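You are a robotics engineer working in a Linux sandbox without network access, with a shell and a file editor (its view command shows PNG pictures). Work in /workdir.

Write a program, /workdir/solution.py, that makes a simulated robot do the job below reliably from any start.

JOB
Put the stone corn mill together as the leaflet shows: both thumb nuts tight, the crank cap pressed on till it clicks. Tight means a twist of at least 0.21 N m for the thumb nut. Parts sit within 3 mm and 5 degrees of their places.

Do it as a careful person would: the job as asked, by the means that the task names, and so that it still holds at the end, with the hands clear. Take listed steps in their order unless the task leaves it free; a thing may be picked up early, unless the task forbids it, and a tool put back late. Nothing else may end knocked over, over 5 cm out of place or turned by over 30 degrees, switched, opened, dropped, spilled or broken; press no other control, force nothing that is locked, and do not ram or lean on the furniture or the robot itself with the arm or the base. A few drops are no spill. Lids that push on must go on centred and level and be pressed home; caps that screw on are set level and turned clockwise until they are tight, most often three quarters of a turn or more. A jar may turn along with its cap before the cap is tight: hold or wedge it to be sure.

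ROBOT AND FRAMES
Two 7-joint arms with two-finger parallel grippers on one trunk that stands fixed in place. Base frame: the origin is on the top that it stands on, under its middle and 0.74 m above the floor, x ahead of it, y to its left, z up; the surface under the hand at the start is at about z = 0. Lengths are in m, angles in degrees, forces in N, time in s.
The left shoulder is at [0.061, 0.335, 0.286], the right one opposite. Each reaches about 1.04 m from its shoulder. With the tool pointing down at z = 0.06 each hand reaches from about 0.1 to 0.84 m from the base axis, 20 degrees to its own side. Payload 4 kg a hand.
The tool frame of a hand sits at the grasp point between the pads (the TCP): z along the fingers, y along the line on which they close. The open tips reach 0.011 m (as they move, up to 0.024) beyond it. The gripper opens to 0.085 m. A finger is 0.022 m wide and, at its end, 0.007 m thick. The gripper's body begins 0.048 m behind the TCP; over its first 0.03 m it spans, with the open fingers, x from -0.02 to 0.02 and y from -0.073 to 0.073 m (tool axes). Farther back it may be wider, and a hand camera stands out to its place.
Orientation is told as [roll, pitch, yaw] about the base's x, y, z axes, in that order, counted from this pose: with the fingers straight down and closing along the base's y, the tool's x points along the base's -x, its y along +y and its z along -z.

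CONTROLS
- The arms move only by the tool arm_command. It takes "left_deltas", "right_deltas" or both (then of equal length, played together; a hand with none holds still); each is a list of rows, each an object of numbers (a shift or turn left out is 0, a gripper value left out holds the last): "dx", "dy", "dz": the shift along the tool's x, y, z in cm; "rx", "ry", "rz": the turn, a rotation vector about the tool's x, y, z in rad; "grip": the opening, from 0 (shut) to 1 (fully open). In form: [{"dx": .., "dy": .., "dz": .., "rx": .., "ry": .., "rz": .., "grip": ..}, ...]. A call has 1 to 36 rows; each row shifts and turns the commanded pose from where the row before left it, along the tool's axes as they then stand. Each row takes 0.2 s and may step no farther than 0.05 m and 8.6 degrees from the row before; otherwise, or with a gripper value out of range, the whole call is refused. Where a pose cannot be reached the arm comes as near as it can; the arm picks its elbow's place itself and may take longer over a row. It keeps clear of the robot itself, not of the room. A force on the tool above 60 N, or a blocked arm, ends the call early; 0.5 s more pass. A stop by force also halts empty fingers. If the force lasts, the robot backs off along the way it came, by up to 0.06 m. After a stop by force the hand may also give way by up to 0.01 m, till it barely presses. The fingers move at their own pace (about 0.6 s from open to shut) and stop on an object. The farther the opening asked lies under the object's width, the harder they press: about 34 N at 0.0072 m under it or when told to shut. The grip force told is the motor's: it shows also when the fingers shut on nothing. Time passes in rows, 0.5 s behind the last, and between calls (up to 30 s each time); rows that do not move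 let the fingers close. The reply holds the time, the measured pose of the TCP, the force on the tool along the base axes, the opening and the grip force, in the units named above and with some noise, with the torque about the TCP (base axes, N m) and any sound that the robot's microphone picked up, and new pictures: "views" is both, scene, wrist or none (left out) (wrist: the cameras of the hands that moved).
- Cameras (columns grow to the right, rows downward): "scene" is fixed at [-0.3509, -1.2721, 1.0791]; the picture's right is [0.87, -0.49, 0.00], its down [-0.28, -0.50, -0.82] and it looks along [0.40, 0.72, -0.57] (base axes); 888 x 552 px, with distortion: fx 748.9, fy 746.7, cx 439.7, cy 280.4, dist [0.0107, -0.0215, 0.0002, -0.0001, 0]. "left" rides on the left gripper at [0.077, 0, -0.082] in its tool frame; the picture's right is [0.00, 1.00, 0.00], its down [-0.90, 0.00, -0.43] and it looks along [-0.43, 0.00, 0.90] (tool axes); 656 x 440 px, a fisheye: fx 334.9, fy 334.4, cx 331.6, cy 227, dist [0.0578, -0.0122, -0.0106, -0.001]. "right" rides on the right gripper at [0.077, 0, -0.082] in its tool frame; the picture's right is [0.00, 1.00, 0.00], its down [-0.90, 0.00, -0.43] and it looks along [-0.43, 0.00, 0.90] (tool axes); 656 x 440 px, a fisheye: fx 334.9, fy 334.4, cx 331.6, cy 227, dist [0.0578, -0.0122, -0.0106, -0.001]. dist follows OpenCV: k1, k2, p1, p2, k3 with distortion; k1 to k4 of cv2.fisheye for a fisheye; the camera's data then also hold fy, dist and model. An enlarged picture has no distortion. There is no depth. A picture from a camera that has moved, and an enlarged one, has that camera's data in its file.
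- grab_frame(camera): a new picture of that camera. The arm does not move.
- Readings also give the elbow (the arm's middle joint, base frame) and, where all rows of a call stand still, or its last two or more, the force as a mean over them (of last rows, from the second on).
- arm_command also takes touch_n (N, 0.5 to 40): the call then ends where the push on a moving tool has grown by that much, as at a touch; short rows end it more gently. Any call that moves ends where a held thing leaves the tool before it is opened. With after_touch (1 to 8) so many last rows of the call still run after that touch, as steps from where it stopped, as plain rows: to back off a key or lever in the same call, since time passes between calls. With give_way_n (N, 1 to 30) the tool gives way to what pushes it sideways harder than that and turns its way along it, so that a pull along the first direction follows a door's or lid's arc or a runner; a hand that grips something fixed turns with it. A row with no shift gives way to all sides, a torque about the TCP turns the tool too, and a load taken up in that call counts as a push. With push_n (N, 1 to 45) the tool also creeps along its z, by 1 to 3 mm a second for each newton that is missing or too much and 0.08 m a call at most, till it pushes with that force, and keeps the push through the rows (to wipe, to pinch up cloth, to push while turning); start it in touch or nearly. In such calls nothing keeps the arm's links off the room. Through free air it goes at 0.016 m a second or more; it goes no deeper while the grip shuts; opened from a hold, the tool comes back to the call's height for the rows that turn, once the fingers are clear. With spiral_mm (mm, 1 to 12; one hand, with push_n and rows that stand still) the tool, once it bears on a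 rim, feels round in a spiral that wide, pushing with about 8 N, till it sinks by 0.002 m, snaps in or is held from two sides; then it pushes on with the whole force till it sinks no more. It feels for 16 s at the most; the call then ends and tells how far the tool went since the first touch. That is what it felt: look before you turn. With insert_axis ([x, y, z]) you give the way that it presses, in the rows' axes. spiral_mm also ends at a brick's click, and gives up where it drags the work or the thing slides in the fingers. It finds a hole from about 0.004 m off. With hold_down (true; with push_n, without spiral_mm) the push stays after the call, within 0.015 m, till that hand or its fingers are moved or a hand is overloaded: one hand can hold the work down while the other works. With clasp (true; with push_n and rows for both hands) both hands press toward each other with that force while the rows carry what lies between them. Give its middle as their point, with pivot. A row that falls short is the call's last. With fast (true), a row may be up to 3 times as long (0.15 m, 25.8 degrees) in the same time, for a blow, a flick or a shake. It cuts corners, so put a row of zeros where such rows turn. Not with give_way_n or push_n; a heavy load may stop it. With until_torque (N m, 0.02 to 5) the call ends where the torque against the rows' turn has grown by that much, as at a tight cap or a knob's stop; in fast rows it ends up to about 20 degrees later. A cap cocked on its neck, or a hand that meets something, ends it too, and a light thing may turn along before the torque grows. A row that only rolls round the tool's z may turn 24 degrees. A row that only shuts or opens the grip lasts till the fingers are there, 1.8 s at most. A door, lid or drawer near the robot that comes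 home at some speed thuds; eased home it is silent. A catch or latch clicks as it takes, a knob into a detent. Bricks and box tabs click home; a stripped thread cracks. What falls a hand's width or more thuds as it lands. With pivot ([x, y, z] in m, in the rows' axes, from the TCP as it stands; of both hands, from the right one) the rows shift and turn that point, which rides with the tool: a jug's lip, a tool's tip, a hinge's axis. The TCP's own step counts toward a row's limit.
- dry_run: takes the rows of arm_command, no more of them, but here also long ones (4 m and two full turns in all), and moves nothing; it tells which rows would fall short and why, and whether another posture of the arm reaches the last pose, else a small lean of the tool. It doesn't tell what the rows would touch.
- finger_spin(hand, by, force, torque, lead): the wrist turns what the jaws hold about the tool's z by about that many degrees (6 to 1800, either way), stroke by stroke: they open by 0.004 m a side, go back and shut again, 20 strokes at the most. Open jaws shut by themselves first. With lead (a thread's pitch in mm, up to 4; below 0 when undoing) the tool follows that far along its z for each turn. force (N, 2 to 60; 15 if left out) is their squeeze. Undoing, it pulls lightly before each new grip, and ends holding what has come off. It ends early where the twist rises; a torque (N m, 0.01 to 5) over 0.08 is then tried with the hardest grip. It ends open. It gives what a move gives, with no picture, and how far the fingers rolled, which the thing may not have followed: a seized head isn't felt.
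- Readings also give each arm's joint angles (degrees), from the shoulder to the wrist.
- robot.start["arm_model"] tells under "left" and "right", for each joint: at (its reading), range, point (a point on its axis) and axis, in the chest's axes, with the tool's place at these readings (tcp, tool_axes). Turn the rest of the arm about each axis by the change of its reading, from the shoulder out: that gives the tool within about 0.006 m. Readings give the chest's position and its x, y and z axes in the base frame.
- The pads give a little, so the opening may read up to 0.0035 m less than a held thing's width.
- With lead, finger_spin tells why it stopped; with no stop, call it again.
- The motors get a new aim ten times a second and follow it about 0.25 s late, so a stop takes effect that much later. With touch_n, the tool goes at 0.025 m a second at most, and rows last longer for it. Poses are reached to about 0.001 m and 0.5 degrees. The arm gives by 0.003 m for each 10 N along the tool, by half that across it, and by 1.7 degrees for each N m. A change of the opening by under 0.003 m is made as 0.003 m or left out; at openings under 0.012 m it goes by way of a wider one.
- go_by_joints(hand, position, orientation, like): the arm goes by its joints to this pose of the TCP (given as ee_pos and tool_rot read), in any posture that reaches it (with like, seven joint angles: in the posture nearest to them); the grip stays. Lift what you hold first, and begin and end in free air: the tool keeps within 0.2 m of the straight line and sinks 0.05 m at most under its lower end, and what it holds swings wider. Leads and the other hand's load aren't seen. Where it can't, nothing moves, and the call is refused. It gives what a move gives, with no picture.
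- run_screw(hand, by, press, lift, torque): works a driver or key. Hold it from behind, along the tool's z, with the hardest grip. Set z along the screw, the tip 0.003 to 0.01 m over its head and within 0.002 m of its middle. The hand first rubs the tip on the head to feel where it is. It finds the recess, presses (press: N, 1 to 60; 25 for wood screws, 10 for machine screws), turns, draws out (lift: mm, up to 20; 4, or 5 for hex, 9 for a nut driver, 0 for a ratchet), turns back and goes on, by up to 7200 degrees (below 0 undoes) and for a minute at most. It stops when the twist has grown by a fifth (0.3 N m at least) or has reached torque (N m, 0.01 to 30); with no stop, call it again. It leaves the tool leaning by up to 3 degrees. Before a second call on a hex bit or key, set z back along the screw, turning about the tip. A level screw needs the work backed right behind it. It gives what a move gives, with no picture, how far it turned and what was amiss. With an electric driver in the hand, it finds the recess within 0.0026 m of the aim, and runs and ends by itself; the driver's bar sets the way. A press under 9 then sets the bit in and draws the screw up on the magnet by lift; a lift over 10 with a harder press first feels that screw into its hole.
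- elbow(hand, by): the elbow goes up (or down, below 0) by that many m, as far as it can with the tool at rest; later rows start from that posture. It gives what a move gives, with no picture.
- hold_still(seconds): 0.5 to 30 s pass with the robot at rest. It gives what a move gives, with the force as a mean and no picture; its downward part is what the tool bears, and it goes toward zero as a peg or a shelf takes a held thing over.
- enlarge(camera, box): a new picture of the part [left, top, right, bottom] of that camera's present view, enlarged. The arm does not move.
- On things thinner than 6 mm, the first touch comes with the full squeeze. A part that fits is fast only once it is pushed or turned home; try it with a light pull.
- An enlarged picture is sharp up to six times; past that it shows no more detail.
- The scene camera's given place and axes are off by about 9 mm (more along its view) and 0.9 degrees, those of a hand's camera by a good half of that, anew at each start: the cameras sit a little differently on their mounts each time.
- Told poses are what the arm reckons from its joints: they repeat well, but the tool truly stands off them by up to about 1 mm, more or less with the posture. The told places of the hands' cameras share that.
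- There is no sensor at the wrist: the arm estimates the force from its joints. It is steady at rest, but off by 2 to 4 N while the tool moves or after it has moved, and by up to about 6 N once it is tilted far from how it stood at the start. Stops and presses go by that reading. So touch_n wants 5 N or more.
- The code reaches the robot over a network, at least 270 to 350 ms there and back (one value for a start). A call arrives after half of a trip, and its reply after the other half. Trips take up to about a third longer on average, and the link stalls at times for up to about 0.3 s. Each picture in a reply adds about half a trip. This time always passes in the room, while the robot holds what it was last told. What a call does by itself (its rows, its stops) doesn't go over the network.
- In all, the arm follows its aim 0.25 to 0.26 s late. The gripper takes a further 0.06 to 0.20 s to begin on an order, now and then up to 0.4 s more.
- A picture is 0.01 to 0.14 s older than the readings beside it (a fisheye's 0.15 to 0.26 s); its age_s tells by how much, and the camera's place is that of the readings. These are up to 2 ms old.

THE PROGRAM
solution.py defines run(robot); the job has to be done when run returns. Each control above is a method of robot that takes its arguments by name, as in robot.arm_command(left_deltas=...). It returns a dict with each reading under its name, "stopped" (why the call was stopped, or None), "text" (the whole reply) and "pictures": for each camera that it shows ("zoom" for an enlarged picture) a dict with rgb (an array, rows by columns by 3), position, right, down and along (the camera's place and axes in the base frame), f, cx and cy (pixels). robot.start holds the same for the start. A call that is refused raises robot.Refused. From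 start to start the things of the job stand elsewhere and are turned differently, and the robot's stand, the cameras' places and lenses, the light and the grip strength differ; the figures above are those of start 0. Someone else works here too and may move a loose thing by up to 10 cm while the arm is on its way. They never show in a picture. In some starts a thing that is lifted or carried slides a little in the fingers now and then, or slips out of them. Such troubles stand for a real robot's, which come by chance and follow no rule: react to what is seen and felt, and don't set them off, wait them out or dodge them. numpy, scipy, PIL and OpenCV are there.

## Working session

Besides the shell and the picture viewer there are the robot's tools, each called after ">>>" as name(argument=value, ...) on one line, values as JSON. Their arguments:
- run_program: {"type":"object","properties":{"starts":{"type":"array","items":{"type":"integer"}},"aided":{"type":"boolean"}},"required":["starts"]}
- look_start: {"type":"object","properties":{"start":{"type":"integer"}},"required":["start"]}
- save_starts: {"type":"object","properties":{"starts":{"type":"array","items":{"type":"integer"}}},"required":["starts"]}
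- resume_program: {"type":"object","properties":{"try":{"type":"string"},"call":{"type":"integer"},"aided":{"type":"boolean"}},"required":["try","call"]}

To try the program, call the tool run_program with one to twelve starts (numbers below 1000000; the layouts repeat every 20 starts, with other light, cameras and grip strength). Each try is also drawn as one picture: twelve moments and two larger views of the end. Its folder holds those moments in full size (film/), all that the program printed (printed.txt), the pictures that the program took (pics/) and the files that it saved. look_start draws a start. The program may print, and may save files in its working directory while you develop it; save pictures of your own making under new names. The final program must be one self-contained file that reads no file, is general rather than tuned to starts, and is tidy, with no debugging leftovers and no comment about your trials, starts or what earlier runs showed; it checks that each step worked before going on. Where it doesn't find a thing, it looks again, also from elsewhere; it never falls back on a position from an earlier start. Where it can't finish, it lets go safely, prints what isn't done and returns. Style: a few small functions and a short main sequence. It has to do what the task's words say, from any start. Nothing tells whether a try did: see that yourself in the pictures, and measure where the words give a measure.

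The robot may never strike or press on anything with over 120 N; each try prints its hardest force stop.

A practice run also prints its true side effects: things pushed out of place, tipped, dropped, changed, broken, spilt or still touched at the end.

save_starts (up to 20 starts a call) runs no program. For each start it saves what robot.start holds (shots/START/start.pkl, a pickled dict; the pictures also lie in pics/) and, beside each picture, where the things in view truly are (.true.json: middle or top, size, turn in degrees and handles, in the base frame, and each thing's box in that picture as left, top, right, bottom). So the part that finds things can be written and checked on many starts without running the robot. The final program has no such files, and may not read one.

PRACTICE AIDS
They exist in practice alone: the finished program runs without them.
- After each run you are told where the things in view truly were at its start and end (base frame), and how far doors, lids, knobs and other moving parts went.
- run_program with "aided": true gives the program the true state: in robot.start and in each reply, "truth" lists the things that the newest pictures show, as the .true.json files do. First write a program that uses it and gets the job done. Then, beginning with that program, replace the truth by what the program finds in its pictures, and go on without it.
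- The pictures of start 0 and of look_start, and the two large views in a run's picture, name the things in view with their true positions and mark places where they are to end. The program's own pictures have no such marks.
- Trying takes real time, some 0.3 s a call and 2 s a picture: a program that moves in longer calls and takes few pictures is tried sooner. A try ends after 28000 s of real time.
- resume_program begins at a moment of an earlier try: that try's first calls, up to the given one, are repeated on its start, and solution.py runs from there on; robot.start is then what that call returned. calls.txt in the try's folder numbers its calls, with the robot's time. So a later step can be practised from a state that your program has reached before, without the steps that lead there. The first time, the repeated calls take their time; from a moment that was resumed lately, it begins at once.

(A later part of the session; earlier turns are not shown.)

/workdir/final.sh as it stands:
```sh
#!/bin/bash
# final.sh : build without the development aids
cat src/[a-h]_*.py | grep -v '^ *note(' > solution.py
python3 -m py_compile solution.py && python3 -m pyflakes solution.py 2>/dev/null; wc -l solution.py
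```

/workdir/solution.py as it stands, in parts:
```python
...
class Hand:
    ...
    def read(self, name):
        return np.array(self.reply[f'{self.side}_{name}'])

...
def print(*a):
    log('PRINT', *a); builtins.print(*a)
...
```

```bash
cd /workdir; grep -n "trial" runs/044_start454/log.txt | head -3; awk '/===== trial/{f=1} f' runs/044_start454/log.txt | cut -c1-230 | head -70
```

```text
48:    ===== trial worm
92:    ===== trial worm
128:    ===== trial worm
    ===== trial worm
== state 53 after call 53
#54 t146 r  p[400.3, -499.6, 340.8] d[0.3, 0.4, 0.8] F[0, 1, 0] w85.3 ey-0.33 q[-31, 10, -6, 90, 1, 81, 26]  
#55 t148 l {'grip': 35.0} p[399.6, 299.5, 340.2] d[-0.3, -0.3, 0.1] F[-2, 0, -1] w35.3 ey0.37 q[8, 4, 4, 96, 0, 80, -4]  
#56 t152 l  p[452.4, 124.6, 124.1] d[0.4, 0.6, 0.1] F[-1, -2, 1] w35.3 ey0.29 q[24, 31, -5, 102, 4, 47, -16]  
    (o057) [true-seen [-0.1, -0.1, 0.0] tilt 0 yaw -5 seen 0]    locate 0.85 [-0.87, 0.14] 0.09
#58 t154 l  p[451.1, 123.7, 124.4] d[-0.0, -0.4, 0.4] F[-2, -1, 0] w35.3 ey0.29 q[24, 31, -5, 103, 4, 47, -16]  
#59 t158 l {'touch_n': 10} p[453.9, 123.2, 79.7] d[2.8, -0.9, 6.7] F[-3, 1, 0] w35.3 ey0.27 q[25, 35, -4, 105, 5, 39, -17] stopped in row 3 (left hand): TOUCH's line, as far along as th 
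PRINT something is in the way of the fingers at the worm
#60 t159 l {'grip': 47.3} p[453.9, 123.1, 79.7] d[0.0, -0.1, 0.0] F[-3, 1, 0] w47.2 ey0.27 q[25, 35, -4, 105, 5, 39, -17]  
#61 t162 l  p[454.0, 123.2, 280.4] d[0.1, 0.1, 0.4] F[-2, 1, -1] w47.2 ey0.32 q[24, 20, -6, 87, 2, 72, -15]  
#62 t163 l  p[454.2, 122.8, 279.6] d[0.3, -0.3, -0.4] F[-1, 1, 0] w47.2 ey0.32 q[24, 20, -6, 87, 2, 73, -15]  
#63 t164 r {'grip': 85.0} p[400.3, -499.5, 340.8] d[0.2, 0.4, 0.5] F[0, 0, 0] w85.3 ey-0.33 q[-31, 10, -6, 90, 1, 81, 26]  
#64 t166 r  p[400.3, -499.5, 340.8] d[0.0, 0.0, 0.0] F[-1, 1, 0] w85.3 ey-0.33 q[-31, 10, -6, 90, 1, 81, 26]  
#65 t167 r  p[400.3, -499.5, 340.8] d[0.0, 0.0, 0.0] F[0, 1, 0] w85.3 ey-0.33 q[-31, 10, -6, 90, 1, 81, 26]  
NOW feed worm [0.451, 0.124, 0.041] yaw -5.0 tilt 0
    ===== recover worm
== state 66 after call 66
#67 t169 l {'grip': 59.2} p[454.2, 122.8, 279.7] d[0.2, -0.2, -0.2] F[-1, 1, 0] w59.0 ey0.32 q[24, 20, -6, 87, 2, 73, -15]  
#68 t170 l  p[454.2, 122.8, 279.7] d[0.0, 0.0, -0.3] F[-1, 1, 0] w59.0 ey0.32 q[24, 20, -6, 87, 2, 73, -15]  
#69 t171 l  p[454.2, 122.8, 279.7] d[0.0, 0.0, -0.3] F[-1, 1, 0] w59.0 ey0.32 q[24, 20, -6, 87, 2, 73, -15]  
#70 t173 r {'grip': 85.0} p[400.3, -499.5, 340.8] d[0.0, 0.0, 0.0] F[-1, 1, 0] w85.3 ey-0.33 q[-31, 10, -6, 90, 1, 81, 26]  
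#71 t174 r  p[400.3, -499.5, 340.8] d[0.0, 0.0, 0.0] F[0, 1, 0] w85.3 ey-0.33 q[-31, 10, -6, 90, 1, 81, 26]  
#72 t175 r  p[400.3, -499.5, 340.8] d[0.0, 0.0, 0.0] F[-1, 1, 0] w85.3 ey-0.33 q[-31, 10, -6, 90, 1, 81, 26]  
#73 t177 l {'grip': 85.0} p[454.2, 122.8, 279.7] d[0.0, 0.0, -0.2] F[-1, 1, 0] w85.3 ey0.32 q[24, 20, -6, 87, 2, 73, -15]  
#74 t180 l  p[362.6, 0.0, 293.0] d[0.5, 0.0, 1.0] F[0, 0, -1] w85.3 ey0.28 q[42, 20, -7, 85, 2, 75, -50]  
#76 t183 l  p[362.2, 150.1, 292.5] d[-0.1, 0.1, 0.5] F[-1, -2, -1] w85.3 ey0.35 q[28, 7, -3, 101, 0, 71, -31]  
#78 t187 l  p[361.7, 299.9, 292.1] d[-0.7, -0.1, 0.1] F[-1, -1, -1] w85.3 ey0.37 q[13, 1, 7, 109, 0, 71, -5]  
#80 t190 l  p[399.7, 300.7, 340.2] d[-0.3, 0.7, 0.2] F[-2, 0, 0] w85.3 ey0.37 q[12, 4, 8, 96, 0, 80, -4]  
#81 t191 r {'grip': 85.0} p[400.3, -499.6, 340.8] d[0.0, -0.1, 0.0] F[0, 1, 0] w85.3 ey-0.33 q[-31, 10, -6, 90, 1, 81, 26]  
#82 t196 r  p[362.3, -79.1, 293.0] d[0.2, 0.9, 1.0] F[-1, -2, 1] w85.3 ey-0.27 q[16, 15, -31, 94, 8, 73, -48]  
#84 t200 r  p[361.7, -230.3, 292.4] d[-0.2, -0.3, 0.4] F[-2, -1, 0] w85.3 ey-0.30 q[-3, 4, -22, 106, 2, 71, -20]  
#86 t203 r  p[361.2, -379.8, 292.4] d[-0.6, 0.2, 0.4] F[-1, 0, 0] w85.3 ey-0.30 q[-18, 1, -9, 108, 0, 70, 10]  
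    found 0.69 [278.0, 140.0, 12.0] 0.0
    found 0.5 [486.0, 284.0, 12.0] 0.0
    found 0.53 [462.0, -300.0, 12.0] 90.0
    found 0.47 [238.0, 318.0, 12.0] 0.0
    found 0.35 [332.0, -254.0, 12.0] -90.0
    found 0.46 [350.0, -408.0, 12.0] 0.0
    found 0.39 [334.0, -188.0, 12.0] 0.0
    found 0.53 [224.0, 26.0, 12.0] 0.0
    found 0.53 [294.0, -306.0, 12.0] 0.0
    found 0.58 [452.0, 124.0, 12.0] 0.0
    found 0.54 [290.0, -232.0, 12.0] 0.0
    ===== trial worm
== state 87 after call 87
#88 t234 r  p[399.6, -499.8, 340.1] d[-0.4, 0.2, 0.1] F[0, -2, 0] w85.3 ey-0.33 q[-31, 10, -4, 90, 1, 81, 26]  
#89 t236 l {'grip': 35.0} p[399.5, 300.7, 340.0] d[-0.4, 0.5, -0.1] F[-2, 0, -1] w34.9 ey0.37 q[12, 4, 8, 96, 0, 80, -4]  
#90 t240 l  p[452.4, 124.3, 124.4] d[0.4, 0.3, 0.4] F[-2, -1, -1] w34.9 ey0.28 q[26, 30, -2, 102, 1, 47, -14]  
    (o091) [true-seen [0.1, -0.1, 0.0] tilt 0 yaw -5 seen 0]    locate 0.85 [-1.09, 0.1] 0.02
#92 t242 l  p[451.6, 124.5, 124.5] d[0.7, 0.4, 0.5] F[-1, -1, -1] w34.9 ey0.28 q[27, 30, -2, 103, 1, 47, -14]  
#93 t246 l {'touch_n': 10} p[453.3, 123.1, 79.7] d[2.4, -1.0, 6.7] F[-3, -1, 0] w34.9 ey0.26 q[28, 35, 0, 106, 0, 39, -13] stopped in row 3 (left hand): TOUCH's line, as far along as th 
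PRINT something is in the way of the fingers at the worm
#94 t247 l {'grip': 46.9} p[453.4, 123.0, 79.7] d[0.1, -0.1, 0.0] F[-3, -1, 0] w46.8 ey0.26 q[28, 35, 0, 106, 0, 39, -13]  
#95 t250 l  p[454.6, 122.6, 280.1] d[1.2, -0.4, 0.1] F[-1, 0, -2] w46.8 ey0.31 q[27, 20, 0, 87, 0, 72, -13]  
#96 t251 l  p[453.8, 122.8, 279.8] d[0.4, -0.2, -0.2] F[-1, 0, -2] w46.8 ey0.31 q[27, 20, 0, 87, 0, 73, -13]  
#97 t252 r {'grip': 85.0} p[399.6, -499.7, 340.2] d[-0.3, 0.2, 0.2] F[0, -1, 0] w85.3 ey-0.33 q[-31, 10, -4, 90, 1, 81, 26]  
#98 t253 r  p[399.6, -499.7, 340.2] d[0.0, 0.0, 0.0] F[0, -1, 0] w85.3 ey-0.33 q[-31, 10, -4, 90, 1, 81, 26]  
#99 t255 r  p[399.6, -499.7, 340.2] d[0.0, 0.0, 0.0] F[0, -1, 0] w85.3 ey-0.33 q[-31, 10, -4, 90, 1, 81, 26]  
#100 t256 l {'grip': 85.0} p[453.8, 122.8, 279.8] d[0.3, -0.1, -0.1] F[-1, 0, -2] w85.0 ey0.31 q[27, 20, 0, 87, 0, 73, -13]  
#101 t259 l  p[412.9, -0.1, 311.7] d[0.8, -0.0, -0.3] F[-2, 1, -2] w85.0 ey0.26 q[42, 24, -1, 74, 0, 82, -43]  
#103 t263 l  p[412.2, 149.8, 311.7] d[-0.1, -0.1, -0.3] F[-1, -1, 0] w85.0 ey0.33 q[29, 12, 2, 91, -1, 76, -26]  
#105 t267 l  p[412.6, 299.7, 312.0] d[0.2, -0.2, 0.0] F[-2, -1, 0] w85.0 ey0.36 q[13, 7, 10, 98, -1, 75, -3]  
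#107 t270 l  p[400.0, 300.2, 340.3] d[0.0, 0.2, 0.3] F[-1, -1, -2] w85.0 ey0.37 q[14, 4, 10, 96, -1, 80, -4]  
#108 t271 r {'grip': 85.0} p[399.6, -499.7, 340.2] d[0.0, 0.0, 0.0] F[0, -1, 0] w85.3 ey-0.33 q[-31, 10, -4, 90, 1, 81, 26]  
#109 t276 r  p[410.9, -79.4, 311.7] d[-1.2, 0.7, -0.3] F[-1, -1, 0] w85.3 ey-0.26 q[17, 19, -26, 84, 8, 78, -43]  
#111 t280 r  p[411.7, -230.0, 311.8] d[-0.2, 0.1, -0.2] F[-2, 0, 0] w85.3 ey-0.30 q[-1, 10, -20, 96, 3, 75, -19]  
#113 t283 r  p[411.8, -379.2, 311.3] d[-0.0, 0.9, -0.7] F[0, 0, 2] w85.3 ey-0.31 q[-17, 8, -10, 98, 1, 75, 7]  
    fallen 0.23 0.63 [449.37, 117.21, 21.1] 90.0 90.67
    fallen 0.2 0.46 [447.54, 171.71, 21.1] 90.0 -88.7
```

```bash
cd /workdir; for s in 450 451 452 453 455; do echo == $s; grep -E "NOW|RESULT|PRINT|fallen" runs/044_start$s/log.txt | cut -c1-150 | awk '/fallen/{n++; if(n%12>3||n%12==0) next} 1' | head -24; done
```

```text
== 450
PRINT toppled (forced)
NOW feed worm [0.525, 0.079, 0.023] yaw -91.0 tilt 90
PRINT the worm was not found
    fallen 0.3 0.77 [554.97, 84.06, 21.1] 90.0 -179.89
    fallen 0.27 0.63 [550.02, 93.75, 21.1] 90.0 -168.01
    fallen 0.23 0.65 [550.99, 64.23, 21.1] 90.0 163.27
RESULT worm taken in its proper grip
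== 451
PRINT toppled (forced)
NOW feed worm [0.523, 0.193, 0.023] yaw 105.0 tilt 90
PRINT the worm was not found
    fallen 0.26 0.74 [549.18, 213.4, 21.1] 90.0 -153.67
    fallen 0.23 0.73 [552.08, 207.18, 21.1] 90.0 -163.94
    fallen 0.2 0.74 [495.68, 190.21, 21.1] 90.0 26.44
PRINT there is no way to take the worm
PRINT there is no way to take the worm
PRINT there is no way to take the worm
NOW feed worm [0.523, 0.193, 0.023] yaw 105.0 tilt 90
PRINT the worm was not found
    fallen 0.24 0.72 [495.47, 190.22, 21.1] 90.0 27.33
    fallen 0.23 0.73 [548.87, 214.47, 21.1] 90.0 -154.69
    fallen 0.22 0.72 [485.86, 193.34, 21.1] 90.0 16.38
PRINT there is no way to take the worm
PRINT there is no way to take the worm
PRINT there is no way to take the worm
RESULT gave up on the worm
== 452
PRINT toppled (forced)
NOW feed worm [0.361, 0.149, 0.023] yaw -146.0 tilt 90
PRINT the worm was not found
    fallen 0.44 0.76 [382.3, 128.9, 21.1] 90.0 119.75
    fallen 0.37 0.71 [384.93, 131.21, 21.1] 90.0 135.06
    fallen 0.37 0.8 [352.56, 179.34, 21.1] 90.0 -56.99
PRINT there is no way to take the worm
PRINT there is no way to take the worm
PRINT there is no way to take the worm
NOW feed worm [0.361, 0.149, 0.023] yaw -146.0 tilt 90
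PRINT the worm was not found
    fallen 0.45 0.74 [382.34, 129.31, 21.1] 90.0 120.27
    fallen 0.39 0.8 [352.67, 179.26, 21.1] 90.0 -57.33
    fallen 0.38 0.73 [384.94, 131.58, 21.1] 90.0 134.84
PRINT there is no way to take the worm
PRINT there is no way to take the worm
PRINT there is no way to take the worm
RESULT gave up on the worm
== 453
PRINT toppled (forced)
NOW feed worm [0.448, 0.148, 0.023] yaw -156.0 tilt 90
PRINT there is no way to take the worm
    fallen 0.44 0.75 [467.98, 126.26, 21.1] 90.0 118.73
    fallen 0.41 0.78 [462.74, 123.86, 21.1] 90.0 106.84
    fallen 0.36 0.75 [440.0, 176.65, 21.1] 90.0 -61.48
RESULT worm taken in its proper grip
== 455
PRINT toppled (forced)
NOW feed worm [0.429, 0.062, 0.023] yaw -161.0 tilt 90
PRINT the worm was not found
    fallen 0.49 0.77 [442.09, 36.01, 21.1] 90.0 103.27
    fallen 0.43 0.68 [448.24, 39.13, 21.1] 90.0 119.89
    fallen 0.4 0.8 [424.45, 92.48, 21.1] 90.0 -71.8
RESULT worm taken in its proper grip
```

```bash
cd /workdir; cp -r src src_bak7; ./final.sh; awk 'length>120{print FILENAME": "FNR": "length}' solution.py; grep -n "note\|log(\|pickle\|open(" solution.py; python3 - <<'EOF'
import ast,re
s=open('solution.py').read(); t=ast.parse(s)
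names=set()
for n in ast.walk(t):
    if isinstance(n,(ast.FunctionDef,ast.ClassDef)): names.add(n.name)
    if isinstance(n,ast.Assign) and n.col_offset==0:
        for x in ast.walk(n.targets[0]):
            if isinstance(x,ast.Name): names.add(x.id)
for n in sorted(names):
    if len(re.findall(r'\b'+n+r'\b',s))<2: print('unused',n)
# unused locals
for f in ast.walk(t):
    if isinstance(f,ast.FunctionDef):
        st={x.id for x in ast.walk(f) if isinstance(x,ast.Name) and isinstance(x.ctx,ast.Store)}|{a.arg for a in f.args.args}
        ld={x.id for x in ast.walk(f) if isinstance(x,ast.Name) and isinstance(x.ctx,ast.Load)}
        if st-ld-{'_','self'}: print(f.name,st-ld-{'_','self'})
print(max((f.end_lineno-f.lineno+1,f.name) for f in ast.walk(t) if isinstance(f,ast.FunctionDef)))
EOF
diff <(cat final_v2.py) solution.py | grep -c '^[<>]'
```

```text
1225 solution.py
433:    red, green, blue = np.moveaxis(np.log(rgb + 0.03), -1, 0)
unused run
edges {'eye'}
(35, 'fit')
397
```

```bash
cd /workdir; cp solution.py final_v3.py
```

```text
(no output)
```

>>> run_program(starts=[512,513,514,515,516,517,518,519,520,521,522,523])

```text
start 512: the program ran to its end; ended at 1330 s after 466 calls; force stops 0; side effects: none; picture: runs/045_start512/film.png
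truly, at the start (base frame, m): masa pan middle [0.392, 0.255, 0.027], turned -90.0 degrees; mill spindle middle [0.432, 0.125, 0.097], turned -90.0 degrees; lower millstone middle [0.233, 0.324, 0.029], turned 150.0 degrees; upper millstone middle [0.227, 0.14, 0.03], turned -90.0 degrees; feed worm middle [0.374, 0.145, 0.041], turned -73.0 degrees; spacer sleeve middle [0.268, -0.389, 0.03], turned -154.0 degrees; spacer sleeve middle [0.303, -0.217, 0.03], turned -105.0 degrees; mill hopper middle [0.412, -0.302, 0.035], turned -90.0 degrees; mill crank middle [0.283, -0.298, 0.034], turned -156.0 degrees; thumb nut middle [0.179, -0.345, 0.021], turned -154.0 degrees; thumb nut middle [0.21, -0.139, 0.021], turned -118.0 degrees; crank cap middle [0.186, -0.015, 0.02], turned 37.0 degrees; mill leaflet middle [0.621, 0.028, 0.133], turned -88.0 degrees; mill foot middle [0.322, -0.04, 0.078], turned -90.0 degrees; white parts board middle [0.322, -0.04, 0.024], turned -90.0 degrees
truly, at the end (base frame, m): masa pan middle [0.323, -0.04, 0.045], turned -135.0 degrees; mill spindle middle [0.322, -0.04, 0.115], turned -90.0 degrees; lower millstone middle [0.323, -0.04, 0.083], turned 158.0 degrees; upper millstone middle [0.322, -0.04, 0.104], turned -135.0 degrees; feed worm middle [0.323, -0.04, 0.129], turned -88.0 degrees; spacer sleeve middle [0.322, 0.056, 0.104], turned 10.0 degrees; spacer sleeve middle [0.322, -0.136, 0.104], turned -129.0 degrees; mill hopper middle [0.322, -0.04, 0.145], turned -90.0 degrees; mill crank middle [0.279, -0.04, 0.193], turned -180.0 degrees; thumb nut middle [0.322, -0.136, 0.136], turned -48.0 degrees; thumb nut middle [0.322, 0.056, 0.136], turned -129.0 degrees; crank cap middle [0.322, -0.04, 0.197], turned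 -23.0 degrees; red salsa jar middle [0.202, -0.535, 0.036], turned -100.0 degrees; green salsa jar middle [0.222, -0.625, 0.036], turned -98.0 degrees; masa flour box middle [0.242, -0.73, 0.038], turned -7.0 degrees; mill leaflet middle [0.621, 0.028, 0.133], turned -88.0 degrees
the mill is assembled

start 513: the program ran to its end; ended at 1289 s after 463 calls; force stops 0; side effects: none; picture: runs/045_start513/film.png
truly, at the start (base frame, m): masa pan middle [0.459, 0.404, 0.027], turned -88.0 degrees; mill spindle middle [0.432, 0.225, 0.097], turned -90.0 degrees; lower millstone middle [0.281, 0.424, 0.029], turned -74.0 degrees; upper millstone middle [0.259, 0.265, 0.03], turned -178.0 degrees; feed worm middle [0.454, 0.134, 0.041], turned -87.0 degrees; spacer sleeve middle [0.329, -0.257, 0.03], turned -90.0 degrees; spacer sleeve middle [0.202, -0.046, 0.03], turned 169.0 degrees; mill hopper middle [0.412, -0.202, 0.035], turned -90.0 degrees; mill crank middle [0.185, -0.291, 0.034], turned 28.0 degrees; thumb nut middle [0.262, -0.124, 0.021], turned 106.0 degrees; thumb nut middle [0.209, -0.142, 0.021], turned 173.0 degrees; crank cap middle [0.198, 0.013, 0.02], turned -38.0 degrees; mill foot middle [0.322, 0.06, 0.078], turned -90.0 degrees; white parts board middle [0.322, 0.06, 0.024], turned -90.0 degrees; mill leaflet middle [0.599, 0.06, 0.133], turned -90.0 degrees
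truly, at the end (base frame, m): masa pan middle [0.322, 0.061, 0.045], turned -162.0 degrees; mill spindle middle [0.322, 0.06, 0.115], turned -90.0 degrees; lower millstone middle [0.323, 0.06, 0.083], turned 36.0 degrees; upper millstone middle [0.323, 0.061, 0.104], turned -164.0 degrees; feed worm middle [0.323, 0.06, 0.129], turned -86.0 degrees; spacer sleeve middle [0.322, -0.035, 0.104], turned -73.0 degrees; spacer sleeve middle [0.322, 0.156, 0.104], turned -145.0 degrees; mill hopper middle [0.321, 0.06, 0.145], turned -90.0 degrees; mill crank middle [0.28, 0.06, 0.193], turned 180.0 degrees; thumb nut middle [0.322, -0.036, 0.136], turned 91.0 degrees; thumb nut middle [0.322, 0.156, 0.136], turned -123.0 degrees; crank cap middle [0.323, 0.059, 0.197], turned 7.0 degrees; green salsa jar middle [0.222, -0.525, 0.036], turned -98.0 degrees; red salsa jar middle [0.202, -0.435, 0.036], turned -100.0 degrees; masa flour box middle [0.242, -0.63, 0.038], turned -7.0 degrees; mill leaflet middle [0.599, 0.06, 0.133], turned -90.0 degrees
the part slipped out of the fingers
the mill is assembled

start 514: the program ran to its end; ended at 1132 s after 422 calls; force stops 0; side effects: none; picture: runs/045_start514/film.png
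truly, at the start (base frame, m): masa pan middle [0.484, 0.283, 0.027], turned -92.0 degrees; mill spindle middle [0.482, 0.125, 0.097], turned -90.0 degrees; lower millstone middle [0.236, 0.317, 0.029], turned 126.0 degrees; upper millstone middle [0.277, 0.14, 0.03], turned -90.0 degrees; feed worm middle [0.451, 0.124, 0.041], turned -5.0 degrees; spacer sleeve middle [0.293, -0.308, 0.03], turned 155.0 degrees; spacer sleeve middle [0.223, 0.026, 0.03], turned -118.0 degrees; mill hopper middle [0.462, -0.302, 0.035], turned -90.0 degrees; mill crank middle [0.332, -0.297, 0.034], turned -90.0 degrees; thumb nut middle [0.334, -0.19, 0.021], turned -157.0 degrees; thumb nut middle [0.35, -0.408, 0.021], turned -44.0 degrees; crank cap middle [0.287, -0.233, 0.02], turned 167.0 degrees; mill foot middle [0.372, -0.04, 0.078], turned -90.0 degrees; white parts board middle [0.372, -0.04, 0.024], turned -90.0 degrees; mill leaflet middle [0.673, -0.053, 0.133], turned -90.0 degrees
truly, at the end (base frame, m): masa pan middle [0.372, -0.04, 0.045], turned -136.0 degrees; mill spindle middle [0.372, -0.04, 0.115], turned -90.0 degrees; lower millstone middle [0.373, -0.039, 0.083], turned 140.0 degrees; upper millstone middle [0.372, -0.039, 0.104], turned -74.0 degrees; feed worm middle [0.372, -0.039, 0.129], turned -50.0 degrees; spacer sleeve middle [0.372, -0.135, 0.104], turned -160.0 degrees; spacer sleeve middle [0.372, 0.057, 0.104], turned -119.0 degrees; mill hopper middle [0.371, -0.04, 0.145], turned -90.0 degrees; mill crank middle [0.329, -0.04, 0.193], turned -180.0 degrees; thumb nut middle [0.372, -0.136, 0.136], turned -36.0 degrees; thumb nut middle [0.372, 0.056, 0.136], turned 35.0 degrees; crank cap middle [0.372, -0.039, 0.197], turned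 -162.0 degrees; red salsa jar middle [0.252, -0.535, 0.036], turned -100.0 degrees; green salsa jar middle [0.272, -0.625, 0.036], turned -98.0 degrees; masa flour box middle [0.292, -0.73, 0.038], turned -7.0 degrees
the mill is assembled

start 515: the program ran to its end; ended at 1417 s after 506 calls; force stops 0; side effects: none; picture: runs/045_start515/film.png
truly, at the start (base frame, m): masa pan middle [0.387, 0.373, 0.027], turned -111.0 degrees; mill spindle middle [0.432, 0.175, 0.097], turned -90.0 degrees; lower millstone middle [0.227, 0.325, 0.029], turned -90.0 degrees; upper millstone middle [0.186, 0.204, 0.03], turned 4.0 degrees; feed worm middle [0.426, 0.047, 0.041], turned -81.0 degrees; spacer sleeve middle [0.208, -0.113, 0.03], turned 23.0 degrees; spacer sleeve middle [0.304, -0.223, 0.03], turned 5.0 degrees; mill hopper middle [0.412, -0.252, 0.035], turned -90.0 degrees; mill crank middle [0.284, -0.321, 0.034], turned -137.0 degrees; thumb nut middle [0.198, -0.337, 0.021], turned -74.0 degrees; thumb nut middle [0.213, -0.068, 0.021], turned 167.0 degrees; crank cap middle [0.264, -0.184, 0.02], turned 129.0 degrees; mill leaflet middle [0.62, -0.022, 0.133], turned -87.0 degrees; mill foot middle [0.322, 0.01, 0.078], turned -90.0 degrees; white parts board middle [0.322, 0.01, 0.024], turned -90.0 degrees
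truly, at the end (base frame, m): masa pan middle [0.322, 0.01, 0.045], turned -169.0 degrees; mill spindle middle [0.322, 0.01, 0.115], turned -88.0 degrees; lower millstone middle [0.323, 0.01, 0.083], turned -54.0 degrees; upper millstone middle [0.322, 0.011, 0.104], turned 155.0 degrees; feed worm middle [0.323, 0.01, 0.129], turned -66.0 degrees; spacer sleeve middle [0.322, 0.106, 0.104], turned 67.0 degrees; spacer sleeve middle [0.322, -0.085, 0.104], turned 33.0 degrees; mill hopper middle [0.321, 0.01, 0.145], turned -90.0 degrees; mill crank middle [0.279, 0.009, 0.193], turned -178.0 degrees; thumb nut middle [0.322, -0.086, 0.136], turned 39.0 degrees; thumb nut middle [0.322, 0.106, 0.136], turned -123.0 degrees; crank cap middle [0.322, 0.01, 0.197], turned 159.0 degrees; red salsa jar middle [0.202, -0.485, 0.036], turned -100.0 degrees; green salsa jar middle [0.222, -0.575, 0.036], turned -98.0 degrees; masa flour box middle [0.242, -0.68, 0.038], turned -7.0 degrees
the part slipped out of the fingers
the mill is assembled

start 516: the program ran to its end; ended at 1152 s after 432 calls; force stops 0; side effects: none; picture: runs/045_start516/film.png
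truly, at the start (base frame, m): masa pan middle [0.435, 0.366, 0.027], turned 89.0 degrees; mill spindle middle [0.432, 0.175, 0.097], turned -90.0 degrees; lower millstone middle [0.201, 0.354, 0.029], turned 166.0 degrees; upper millstone middle [0.175, 0.165, 0.03], turned 82.0 degrees; feed worm middle [0.429, -0.022, 0.041], turned 123.0 degrees; spacer sleeve middle [0.195, -0.342, 0.03], turned 128.0 degrees; spacer sleeve middle [0.288, -0.356, 0.03], turned 98.0 degrees; mill hopper middle [0.412, -0.252, 0.035], turned -90.0 degrees; mill crank middle [0.261, -0.199, 0.034], turned 113.0 degrees; thumb nut middle [0.207, -0.01, 0.021], turned -170.0 degrees; thumb nut middle [0.241, -0.32, 0.021], turned -98.0 degrees; crank cap middle [0.185, -0.079, 0.02], turned 136.0 degrees; mill leaflet middle [0.62, 0.042, 0.133], turned -87.0 degrees; mill foot middle [0.322, 0.01, 0.078], turned -90.0 degrees; white parts board middle [0.322, 0.01, 0.024], turned -90.0 degrees
truly, at the end (base frame, m): masa pan middle [0.322, 0.01, 0.045], turned 30.0 degrees; mill spindle middle [0.323, 0.01, 0.115], turned -91.0 degrees; lower millstone middle [0.323, 0.011, 0.083], turned -134.0 degrees; upper millstone middle [0.324, 0.01, 0.104], turned -131.0 degrees; feed worm middle [0.323, 0.01, 0.129], turned 110.0 degrees; spacer sleeve middle [0.322, 0.106, 0.104], turned -72.0 degrees; spacer sleeve middle [0.322, -0.086, 0.104], turned 141.0 degrees; mill hopper middle [0.322, 0.01, 0.145], turned -90.0 degrees; mill crank middle [0.28, 0.011, 0.193], turned 179.0 degrees; thumb nut middle [0.322, 0.106, 0.136], turned -121.0 degrees; thumb nut middle [0.322, -0.086, 0.136], turned -4.0 degrees; crank cap middle [0.323, 0.011, 0.197], turned 155.0 degrees; red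 salsa jar middle [0.202, -0.485, 0.036], turned -100.0 degrees; green salsa jar middle [0.222, -0.575, 0.036], turned -98.0 degrees; masa flour box middle [0.242, -0.68, 0.038], turned -7.0 degrees; mill leaflet middle [0.62, 0.042, 0.133], turned -87.0 degrees
the mill is assembled

start 517: the program ran to its end; ended at 1471 s after 506 calls; force stops 0; side effects: none; picture: runs/045_start517/film.png
truly, at the start (base frame, m): masa pan middle [0.469, 0.212, 0.027], turned 127.0 degrees; mill spindle middle [0.482, 0.025, 0.097], turned -90.0 degrees; lower millstone middle [0.268, 0.204, 0.029], turned 6.0 degrees; upper millstone middle [0.247, 0.045, 0.03], turned 171.0 degrees; feed worm middle [0.383, 0.055, 0.041], turned 4.0 degrees; spacer sleeve middle [0.299, -0.501, 0.03], turned 70.0 degrees; spacer sleeve middle [0.232, -0.19, 0.03], turned 137.0 degrees; mill hopper middle [0.444, -0.448, 0.035], turned 85.0 degrees; mill crank middle [0.332, -0.397, 0.034], turned -90.0 degrees; thumb nut middle [0.266, -0.097, 0.021], turned 122.0 degrees; thumb nut middle [0.231, -0.488, 0.021], turned -123.0 degrees; crank cap middle [0.254, -0.44, 0.02], turned -133.0 degrees; mill foot middle [0.372, -0.14, 0.078], turned -90.0 degrees; white parts board middle [0.372, -0.14, 0.024], turned -90.0 degrees; mill leaflet middle [0.667, -0.2, 0.133], turned -87.0 degrees
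truly, at the end (base frame, m): masa pan middle [0.373, -0.141, 0.045], turned 83.0 degrees; mill spindle middle [0.372, -0.14, 0.115], turned -91.0 degrees; lower millstone middle [0.373, -0.141, 0.083], turned 21.0 degrees; upper millstone middle [0.372, -0.139, 0.104], turned 155.0 degrees; feed worm middle [0.373, -0.14, 0.129], turned 3.0 degrees; spacer sleeve middle [0.373, -0.043, 0.104], turned 147.0 degrees; spacer sleeve middle [0.372, -0.236, 0.104], turned 88.0 degrees; mill hopper middle [0.372, -0.14, 0.145], turned -90.0 degrees; mill crank middle [0.329, -0.14, 0.193], turned 179.0 degrees; thumb nut middle [0.373, -0.044, 0.136], turned -159.0 degrees; thumb nut middle [0.372, -0.236, 0.136], turned -75.0 degrees; crank cap middle [0.372, -0.141, 0.197], turned -13.0 degrees; red salsa jar middle [0.252, -0.635, 0.036], turned -100.0 degrees; green salsa jar middle [0.272, -0.725, 0.036], turned -98.0 degrees; masa flour box middle [0.292, -0.83, 0.038], turned -7.0 degrees
the mill is assembled

start 518: the program ran to its end; ended at 1353 s after 480 calls; force stops 0; side effects: none; picture: runs/045_start518/film.png
truly, at the start (base frame, m): masa pan middle [0.392, 0.305, 0.027], turned -90.0 degrees; mill spindle middle [0.432, 0.175, 0.097], turned -90.0 degrees; lower millstone middle [0.227, 0.325, 0.029], turned -90.0 degrees; upper millstone middle [0.227, 0.19, 0.03], turned -90.0 degrees; feed worm middle [0.472, 0.018, 0.041], turned -95.0 degrees; spacer sleeve middle [0.322, -0.212, 0.03], turned 164.0 degrees; spacer sleeve middle [0.271, -0.148, 0.03], turned 90.0 degrees; mill hopper middle [0.417, -0.301, 0.035], turned -179.0 degrees; mill crank middle [0.239, -0.307, 0.034], turned -89.0 degrees; thumb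 nut middle [0.241, -0.201, 0.021], turned -12.0 degrees; thumb nut middle [0.195, -0.337, 0.021], turned 127.0 degrees; crank cap middle [0.193, -0.004, 0.02], turned 17.0 degrees; mill leaflet middle [0.614, 0.004, 0.133], turned -90.0 degrees; mill foot middle [0.322, 0.01, 0.078], turned -90.0 degrees; white parts board middle [0.322, 0.01, 0.024], turned -90.0 degrees
truly, at the end (base frame, m): masa pan middle [0.323, 0.01, 0.045], turned -134.0 degrees; mill spindle middle [0.323, 0.01, 0.115], turned -92.0 degrees; lower millstone middle [0.323, 0.011, 0.083], turned -56.0 degrees; upper millstone middle [0.323, 0.01, 0.104], turned 75.0 degrees; feed worm middle [0.323, 0.01, 0.129], turned -111.0 degrees; spacer sleeve middle [0.322, -0.086, 0.104], turned 179.0 degrees; spacer sleeve middle [0.322, 0.106, 0.104], turned 156.0 degrees; mill hopper middle [0.322, 0.01, 0.145], turned -90.0 degrees; mill crank middle [0.28, 0.012, 0.193], turned 178.0 degrees; thumb nut middle [0.322, 0.106, 0.136], turned -54.0 degrees; thumb nut middle [0.322, -0.086, 0.136], turned -112.0 degrees; crank cap middle [0.322, 0.011, 0.197], turned 93.0 degrees; red salsa jar middle [0.202, -0.485, 0.036], turned -100.0 degrees; green salsa jar middle [0.222, -0.575, 0.036], turned -98.0 degrees; masa flour box middle [0.242, -0.68, 0.038], turned -7.0 degrees
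the mill is assembled

start 519: the program ran to its end; ended at 1388 s after 474 calls; force stops 0; side effects: none; picture: runs/045_start519/film.png
truly, at the start (base frame, m): masa pan middle [0.436, 0.467, 0.027], turned -90.0 degrees; mill spindle middle [0.482, 0.275, 0.097], turned -90.0 degrees; lower millstone middle [0.258, 0.454, 0.029], turned 51.0 degrees; upper millstone middle [0.277, 0.29, 0.03], turned -90.0 degrees; feed worm middle [0.535, 0.25, 0.041], turned 66.0 degrees; spacer sleeve middle [0.31, -0.259, 0.03], turned 86.0 degrees; spacer sleeve middle [0.27, 0.079, 0.03], turned -180.0 degrees; mill hopper middle [0.462, -0.152, 0.035], turned -90.0 degrees; mill crank middle [0.33, -0.146, 0.034], turned -161.0 degrees; thumb nut middle [0.313, -0.048, 0.021], turned -21.0 degrees; thumb nut middle [0.24, -0.001, 0.021], turned 56.0 degrees; crank cap middle [0.231, 0.116, 0.02], turned 11.0 degrees; mill foot middle [0.372, 0.11, 0.078], turned -90.0 degrees; white parts board middle [0.372, 0.11, 0.024], turned -90.0 degrees; mill leaflet middle [0.669, 0.127, 0.133], turned -88.0 degrees
truly, at the end (base frame, m): masa pan middle [0.372, 0.109, 0.045], turned -144.0 degrees; mill spindle middle [0.371, 0.111, 0.115], turned -91.0 degrees; lower millstone middle [0.372, 0.111, 0.083], turned 155.0 degrees; upper millstone middle [0.372, 0.111, 0.104], turned -59.0 degrees; feed worm middle [0.371, 0.111, 0.129], turned 50.0 degrees; spacer sleeve middle [0.371, 0.014, 0.104], turned 100.0 degrees; spacer sleeve middle [0.372, 0.206, 0.104], turned -170.0 degrees; mill hopper middle [0.372, 0.11, 0.145], turned -91.0 degrees; mill crank middle [0.327, 0.111, 0.193], turned 179.0 degrees; thumb nut middle [0.372,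 0.014, 0.136], turned -2.0 degrees; thumb nut middle [0.372, 0.206, 0.136], turned 31.0 degrees; crank cap middle [0.37, 0.111, 0.197], turned -63.0 degrees; green salsa jar middle [0.272, -0.475, 0.036], turned -98.0 degrees; red salsa jar middle [0.252, -0.385, 0.036], turned -100.0 degrees; masa flour box middle [0.292, -0.58, 0.038], turned -7.0 degrees; mill foot middle [0.372, 0.11, 0.078], turned -90.0 degrees
the mill is assembled

start 520: the program ran to its end; ended at 1182 s after 432 calls; force stops 0; side effects: none; picture: runs/045_start520/film.png
truly, at the start (base frame, m): masa pan middle [0.52, 0.31, 0.027], turned -158.0 degrees; mill spindle middle [0.482, 0.125, 0.097], turned -90.0 degrees; lower millstone middle [0.277, 0.275, 0.029], turned -90.0 degrees; upper millstone middle [0.277, 0.14, 0.03], turned -90.0 degrees; feed worm middle [0.503, -0.019, 0.041], turned 131.0 degrees; spacer sleeve middle [0.376, -0.242, 0.03], turned -102.0 degrees; spacer sleeve middle [0.223, -0.338, 0.03], turned 103.0 degrees; mill hopper middle [0.462, -0.302, 0.035], turned -90.0 degrees; mill crank middle [0.332, -0.297, 0.034], turned -90.0 degrees; thumb nut middle [0.281, -0.338, 0.021], turned 169.0 degrees; thumb nut middle [0.311, -0.396, 0.021], turned 57.0 degrees; crank cap middle [0.25, -0.087, 0.02], turned -166.0 degrees; mill foot middle [0.372, -0.04, 0.078], turned -90.0 degrees; white parts board middle [0.372, -0.04, 0.024], turned -90.0 degrees; mill leaflet middle [0.663, -0.078, 0.133], turned -88.0 degrees; red salsa jar middle [0.252, -0.535, 0.036], turned -100.0 degrees
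truly, at the end (base frame, m): masa pan middle [0.373, -0.041, 0.045], turned 128.0 degrees; mill spindle middle [0.372, -0.04, 0.115], turned -91.0 degrees; lower millstone middle [0.373, -0.039, 0.083], turned -75.0 degrees; upper millstone middle [0.373, -0.039, 0.104], turned -74.0 degrees; feed worm middle [0.373, -0.04, 0.129], turned 130.0 degrees; spacer sleeve middle [0.372, -0.135, 0.104], turned -75.0 degrees; spacer sleeve middle [0.372, 0.056, 0.104], turned -78.0 degrees; mill hopper middle [0.372, -0.04, 0.145], turned -90.0 degrees; mill crank middle [0.33, -0.039, 0.193], turned 179.0 degrees; thumb nut middle [0.372, -0.136, 0.136], turned 175.0 degrees; thumb nut middle [0.372, 0.056, 0.136], turned 59.0 degrees; crank cap middle [0.372, -0.039, 0.197], turned -34.0 degrees; red salsa jar middle [0.252, -0.535, 0.036], turned -100.0 degrees; green salsa jar middle [0.272, -0.625, 0.036], turned -98.0 degrees; masa flour box middle [0.292, -0.73, 0.038], turned -7.0 degrees
the mill is assembled

start 521: the program ran to its end; ended at 2015 s after 752 calls; force stops 0; side effects: none; picture: runs/045_start521/film.png
truly, at the start (base frame, m): masa pan middle [0.42, 0.276, 0.027], turned -126.0 degrees; mill spindle middle [0.432, 0.075, 0.097], turned -90.0 degrees; lower millstone middle [0.227, 0.225, 0.029], turned -90.0 degrees; upper millstone middle [0.227, 0.09, 0.03], turned -90.0 degrees; feed worm middle [0.475, -0.173, 0.041], turned 57.0 degrees; spacer sleeve middle [0.323, -0.343, 0.03], turned -155.0 degrees; spacer sleeve middle [0.173, -0.242, 0.03], turned -36.0 degrees; mill hopper middle [0.412, -0.352, 0.035], turned -90.0 degrees; mill crank middle [0.282, -0.347, 0.034], turned -90.0 degrees; thumb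 nut middle [0.214, -0.254, 0.021], turned -92.0 degrees; thumb nut middle [0.324, -0.409, 0.021], turned -74.0 degrees; crank cap middle [0.208, 0.007, 0.02], turned -153.0 degrees; mill leaflet middle [0.613, -0.081, 0.133], turned -90.0 degrees; mill foot middle [0.322, -0.09, 0.078], turned -90.0 degrees; white parts board middle [0.322, -0.09, 0.024], turned -90.0 degrees; red salsa jar middle [0.202, -0.585, 0.036], turned -100.0 degrees
truly, at the end (base frame, m): masa pan middle [0.322, -0.09, 0.045], turned -169.0 degrees; mill spindle middle [0.323, -0.09, 0.115], turned -90.0 degrees; lower millstone middle [0.323, -0.09, 0.083], turned -66.0 degrees; upper millstone middle [0.323, -0.09, 0.104], turned 45.0 degrees; feed worm middle [0.323, -0.089, 0.129], turned 87.0 degrees; spacer sleeve middle [0.322, -0.185, 0.104], turned -126.0 degrees; spacer sleeve middle [0.322, 0.006, 0.104], turned -51.0 degrees; mill hopper middle [0.322, -0.09, 0.145], turned 90.0 degrees; mill crank middle [0.239, -0.344, 0.024], turned -81.0 degrees; thumb nut middle [0.322, 0.006, 0.136], turned -160.0 degrees; thumb nut middle [0.322, -0.186, 0.136], turned -30.0 degrees; crank cap middle [0.208, 0.007, 0.02], turned -153.0 degrees; red salsa jar middle [0.202, -0.585, 0.036], turned -100.0 degrees; green salsa jar middle [0.222, -0.675, 0.036], turned -98.0 degrees; masa flour box middle [0.242, -0.78, 0.038], turned -7.0 degrees
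the crank is not in the fingers
the crank is not where it was
the crank is not where it was
the crank is not where it was
the crank is not where it was
the crank is not where it was
the crank is not where it was
the crank is not where it was
the crank is not where it was
the crank is not where it was
the crank is not where it was
the crank is not where it was
the crank is not where it was
the crank is not where it was
the crank is not where it was
the crank is not where it was
the crank is not where it was
gave up on the crank; not done: crank, cap

start 522: the program ran to its end; ended at 1171 s after 426 calls; force stops 0; side effects: none; picture: runs/045_start522/film.png
truly, at the start (base frame, m): masa pan middle [0.469, 0.311, 0.027], turned -137.0 degrees; mill spindle middle [0.482, 0.125, 0.097], turned -90.0 degrees; lower millstone middle [0.278, 0.312, 0.029], turned -173.0 degrees; upper millstone middle [0.277, 0.14, 0.03], turned -90.0 degrees; feed worm middle [0.372, -0.199, 0.041], turned -10.0 degrees; spacer sleeve middle [0.291, -0.309, 0.03], turned 37.0 degrees; spacer sleeve middle [0.453, -0.262, 0.03], turned -4.0 degrees; mill hopper middle [0.493, -0.357, 0.035], turned 0.0 degrees; mill crank middle [0.262, -0.382, 0.034], turned -149.0 degrees; thumb nut middle [0.254, -0.05, 0.021], turned -77.0 degrees; thumb nut middle [0.267, -0.161, 0.021], turned 177.0 degrees; crank cap middle [0.223, -0.138, 0.02], turned 92.0 degrees; mill foot middle [0.372, -0.04, 0.078], turned -90.0 degrees; white parts board middle [0.372, -0.04, 0.024], turned -90.0 degrees; mill leaflet middle [0.676, -0.061, 0.133], turned -89.0 degrees
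truly, at the end (base frame, m): masa pan middle [0.372, -0.04, 0.045], turned 179.0 degrees; mill spindle middle [0.372, -0.04, 0.115], turned -89.0 degrees; lower millstone middle [0.373, -0.039, 0.083], turned -158.0 degrees; upper millstone middle [0.373, -0.039, 0.104], turned -75.0 degrees; feed worm middle [0.373, -0.04, 0.129], turned -11.0 degrees; spacer sleeve middle [0.372, -0.135, 0.104], turned 156.0 degrees; spacer sleeve middle [0.372, 0.056, 0.104], turned 85.0 degrees; mill hopper middle [0.371, -0.04, 0.145], turned 90.0 degrees; mill crank middle [0.33, -0.041, 0.193], turned -179.0 degrees; thumb nut middle [0.372, 0.056, 0.136], turned -29.0 degrees; thumb nut middle [0.372, -0.136, 0.136], turned 153.0 degrees; crank cap middle [0.372, -0.039, 0.197], turned 122.0 degrees; red salsa jar middle [0.252, -0.535, 0.036], turned -100.0 degrees; green salsa jar middle [0.272, -0.625, 0.036], turned -98.0 degrees; masa flour box middle [0.292, -0.73, 0.038], turned -7.0 degrees
the mill is assembled

start 523: the program ran to its end; ended at 1740 s after 625 calls; force stops 0; side effects: none; picture: runs/045_start523/film.png
truly, at the start (base frame, m): masa pan middle [0.389, 0.376, 0.027], turned -82.0 degrees; mill spindle middle [0.432, 0.175, 0.097], turned -90.0 degrees; lower millstone middle [0.196, 0.322, 0.029], turned -62.0 degrees; upper millstone middle [0.227, 0.19, 0.03], turned -90.0 degrees; feed worm middle [0.324, 0.187, 0.041], turned 70.0 degrees; spacer sleeve middle [0.182, 0.049, 0.03], turned -7.0 degrees; spacer sleeve middle [0.191, -0.102, 0.03], turned 103.0 degrees; mill hopper middle [0.412, -0.252, 0.035], turned -90.0 degrees; mill crank middle [0.238, -0.259, 0.034], turned -170.0 degrees; thumb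 nut middle [0.292, -0.355, 0.021], turned -92.0 degrees; thumb nut middle [0.215, -0.357, 0.021], turned 82.0 degrees; crank cap middle [0.207, -0.002, 0.02], turned -109.0 degrees; mill leaflet middle [0.612, -0.078, 0.133], turned -87.0 degrees; mill foot middle [0.322, 0.01, 0.078], turned -90.0 degrees; white parts board middle [0.322, 0.01, 0.024], turned -90.0 degrees
truly, at the end (base frame, m): masa pan middle [0.321, 0.01, 0.045], turned -147.0 degrees; mill spindle middle [0.323, 0.01, 0.115], turned -89.0 degrees; lower millstone middle [0.323, 0.01, 0.083], turned -7.0 degrees; upper millstone middle [0.324, 0.011, 0.104], turned -60.0 degrees; feed worm middle [0.323, 0.01, 0.129], turned 56.0 degrees; spacer sleeve middle [0.322, -0.086, 0.104], turned -22.0 degrees; spacer sleeve middle [0.322, 0.106, 0.104], turned 150.0 degrees; mill hopper middle [0.321, 0.01, 0.145], turned -90.0 degrees; mill crank middle [0.281, 0.009, 0.194], turned -179.0 degrees; thumb nut middle [0.322, 0.106, 0.136], turned -108.0 degrees; thumb nut middle [0.322, -0.086, 0.136], turned 66.0 degrees; crank cap middle [0.323, 0.009, 0.197], turned -50.0 degrees; red salsa jar middle [0.202, -0.485, 0.036], turned -100.0 degrees; green salsa jar middle [0.222, -0.575, 0.036], turned -98.0 degrees; masa flour box middle [0.242, -0.68, 0.038], turned -7.0 degrees
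the thumb nut is not in the fingers
the part slipped out of the fingers
the part slipped out of the fingers
the part slipped out of the fingers
the mill is assembled
```

```bash
cd /workdir; ls runs/045_start521 runs/045_start521/film; ls runs/045_start521/pics | wc -l; grep -n "" runs/045_start521/calls.txt | sed -n '370,440p' | cut -c1-200
```

```text
runs/045_start521:
calls.txt
film
film.png
pics
printed.txt
solution.py

runs/045_start521/film:
00_0s.png
01_57s.png
02_100s.png
03_205s.png
04_324s.png
05_453s.png
06_708s.png
07_927s.png
08_1146s.png
09_1430s.png
10_1676s.png
11_2015s.png
280
370:370 1113.7 s arm_command
371:371 1123.1 s arm_command
372:372 1124.6 s arm_command
373:373 1126.6 s arm_command
374:374 1128.1 s arm_command
375:375 1138.0 s arm_command
376:376 1139.4 s arm_command
377:377 1142.5 s arm_command
378:378 1144.0 s arm_command
379:379 1146.3 s arm_command
380:380 1147.8 s arm_command
381:381 1149.1 s arm_command
382:382 1150.8 s arm_command
383:383 1157.3 s arm_command
384:384 1159.0 s arm_command
385:385 1160.9 s arm_command
386:386 1162.9 s arm_command
387:387 1170.8 s arm_command
388:388 1172.4 s arm_command
389:389 1174.5 s arm_command
390:390 1176.2 s arm_command
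391:391 1184.4 s arm_command
392:392 1186.0 s arm_command
393:393 1189.1 s arm_command
394:394 1190.8 s arm_command
395:395 1193.8 s arm_command
396:396 1195.3 s arm_command
397:397 1196.5 s arm_command
398:398 1198.0 s arm_command
399:399 1198.4 s enlarge
400:400 1204.6 s arm_command
401:401 1210.9 s arm_command
402:402 1211.2 s enlarge
403:403 1214.0 s arm_command
404:404 1217.5 s arm_command
405:405 1219.2 s arm_command
406:406 1220.6 s arm_command
407:407 1221.9 s arm_command
408:408 1223.1 s arm_command
409:409 1224.6 s arm_command
410:410 1227.3 s arm_command
411:411 1229.0 s arm_command
412:412 1230.4 s arm_command
413:413 1231.7 s arm_command
414:414 1233.0 s arm_command
415:415 1234.7 s arm_command
416:416 1236.0 s arm_command
417:417 1237.2 s arm_command
418:418 1240.5 s arm_command
419:419 1242.2 s arm_command
420:420 1246.6 s arm_command
421:421 1247.0 s grab_frame
422:422 1250.3 s arm_command
423:423 1250.6 s grab_frame
424:424 1253.7 s arm_command
425:425 1254.1 s grab_frame
426:426 1257.1 s arm_command
427:427 1259.1 s arm_command
428:428 1263.9 s arm_command
429:429 1264.3 s grab_frame
430:430 1267.4 s arm_command
431:431 1267.7 s grab_frame
432:432 1270.8 s arm_command
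433:433 1271.1 s grab_frame
434:434 1286.0 s arm_command
435:435 1289.4 s arm_command
436:436 1289.7 s enlarge
437:437 1292.2 s arm_command
438:438 1293.5 s arm_command
439:439 1294.8 s arm_command
440:440 1296.3 s arm_command
```

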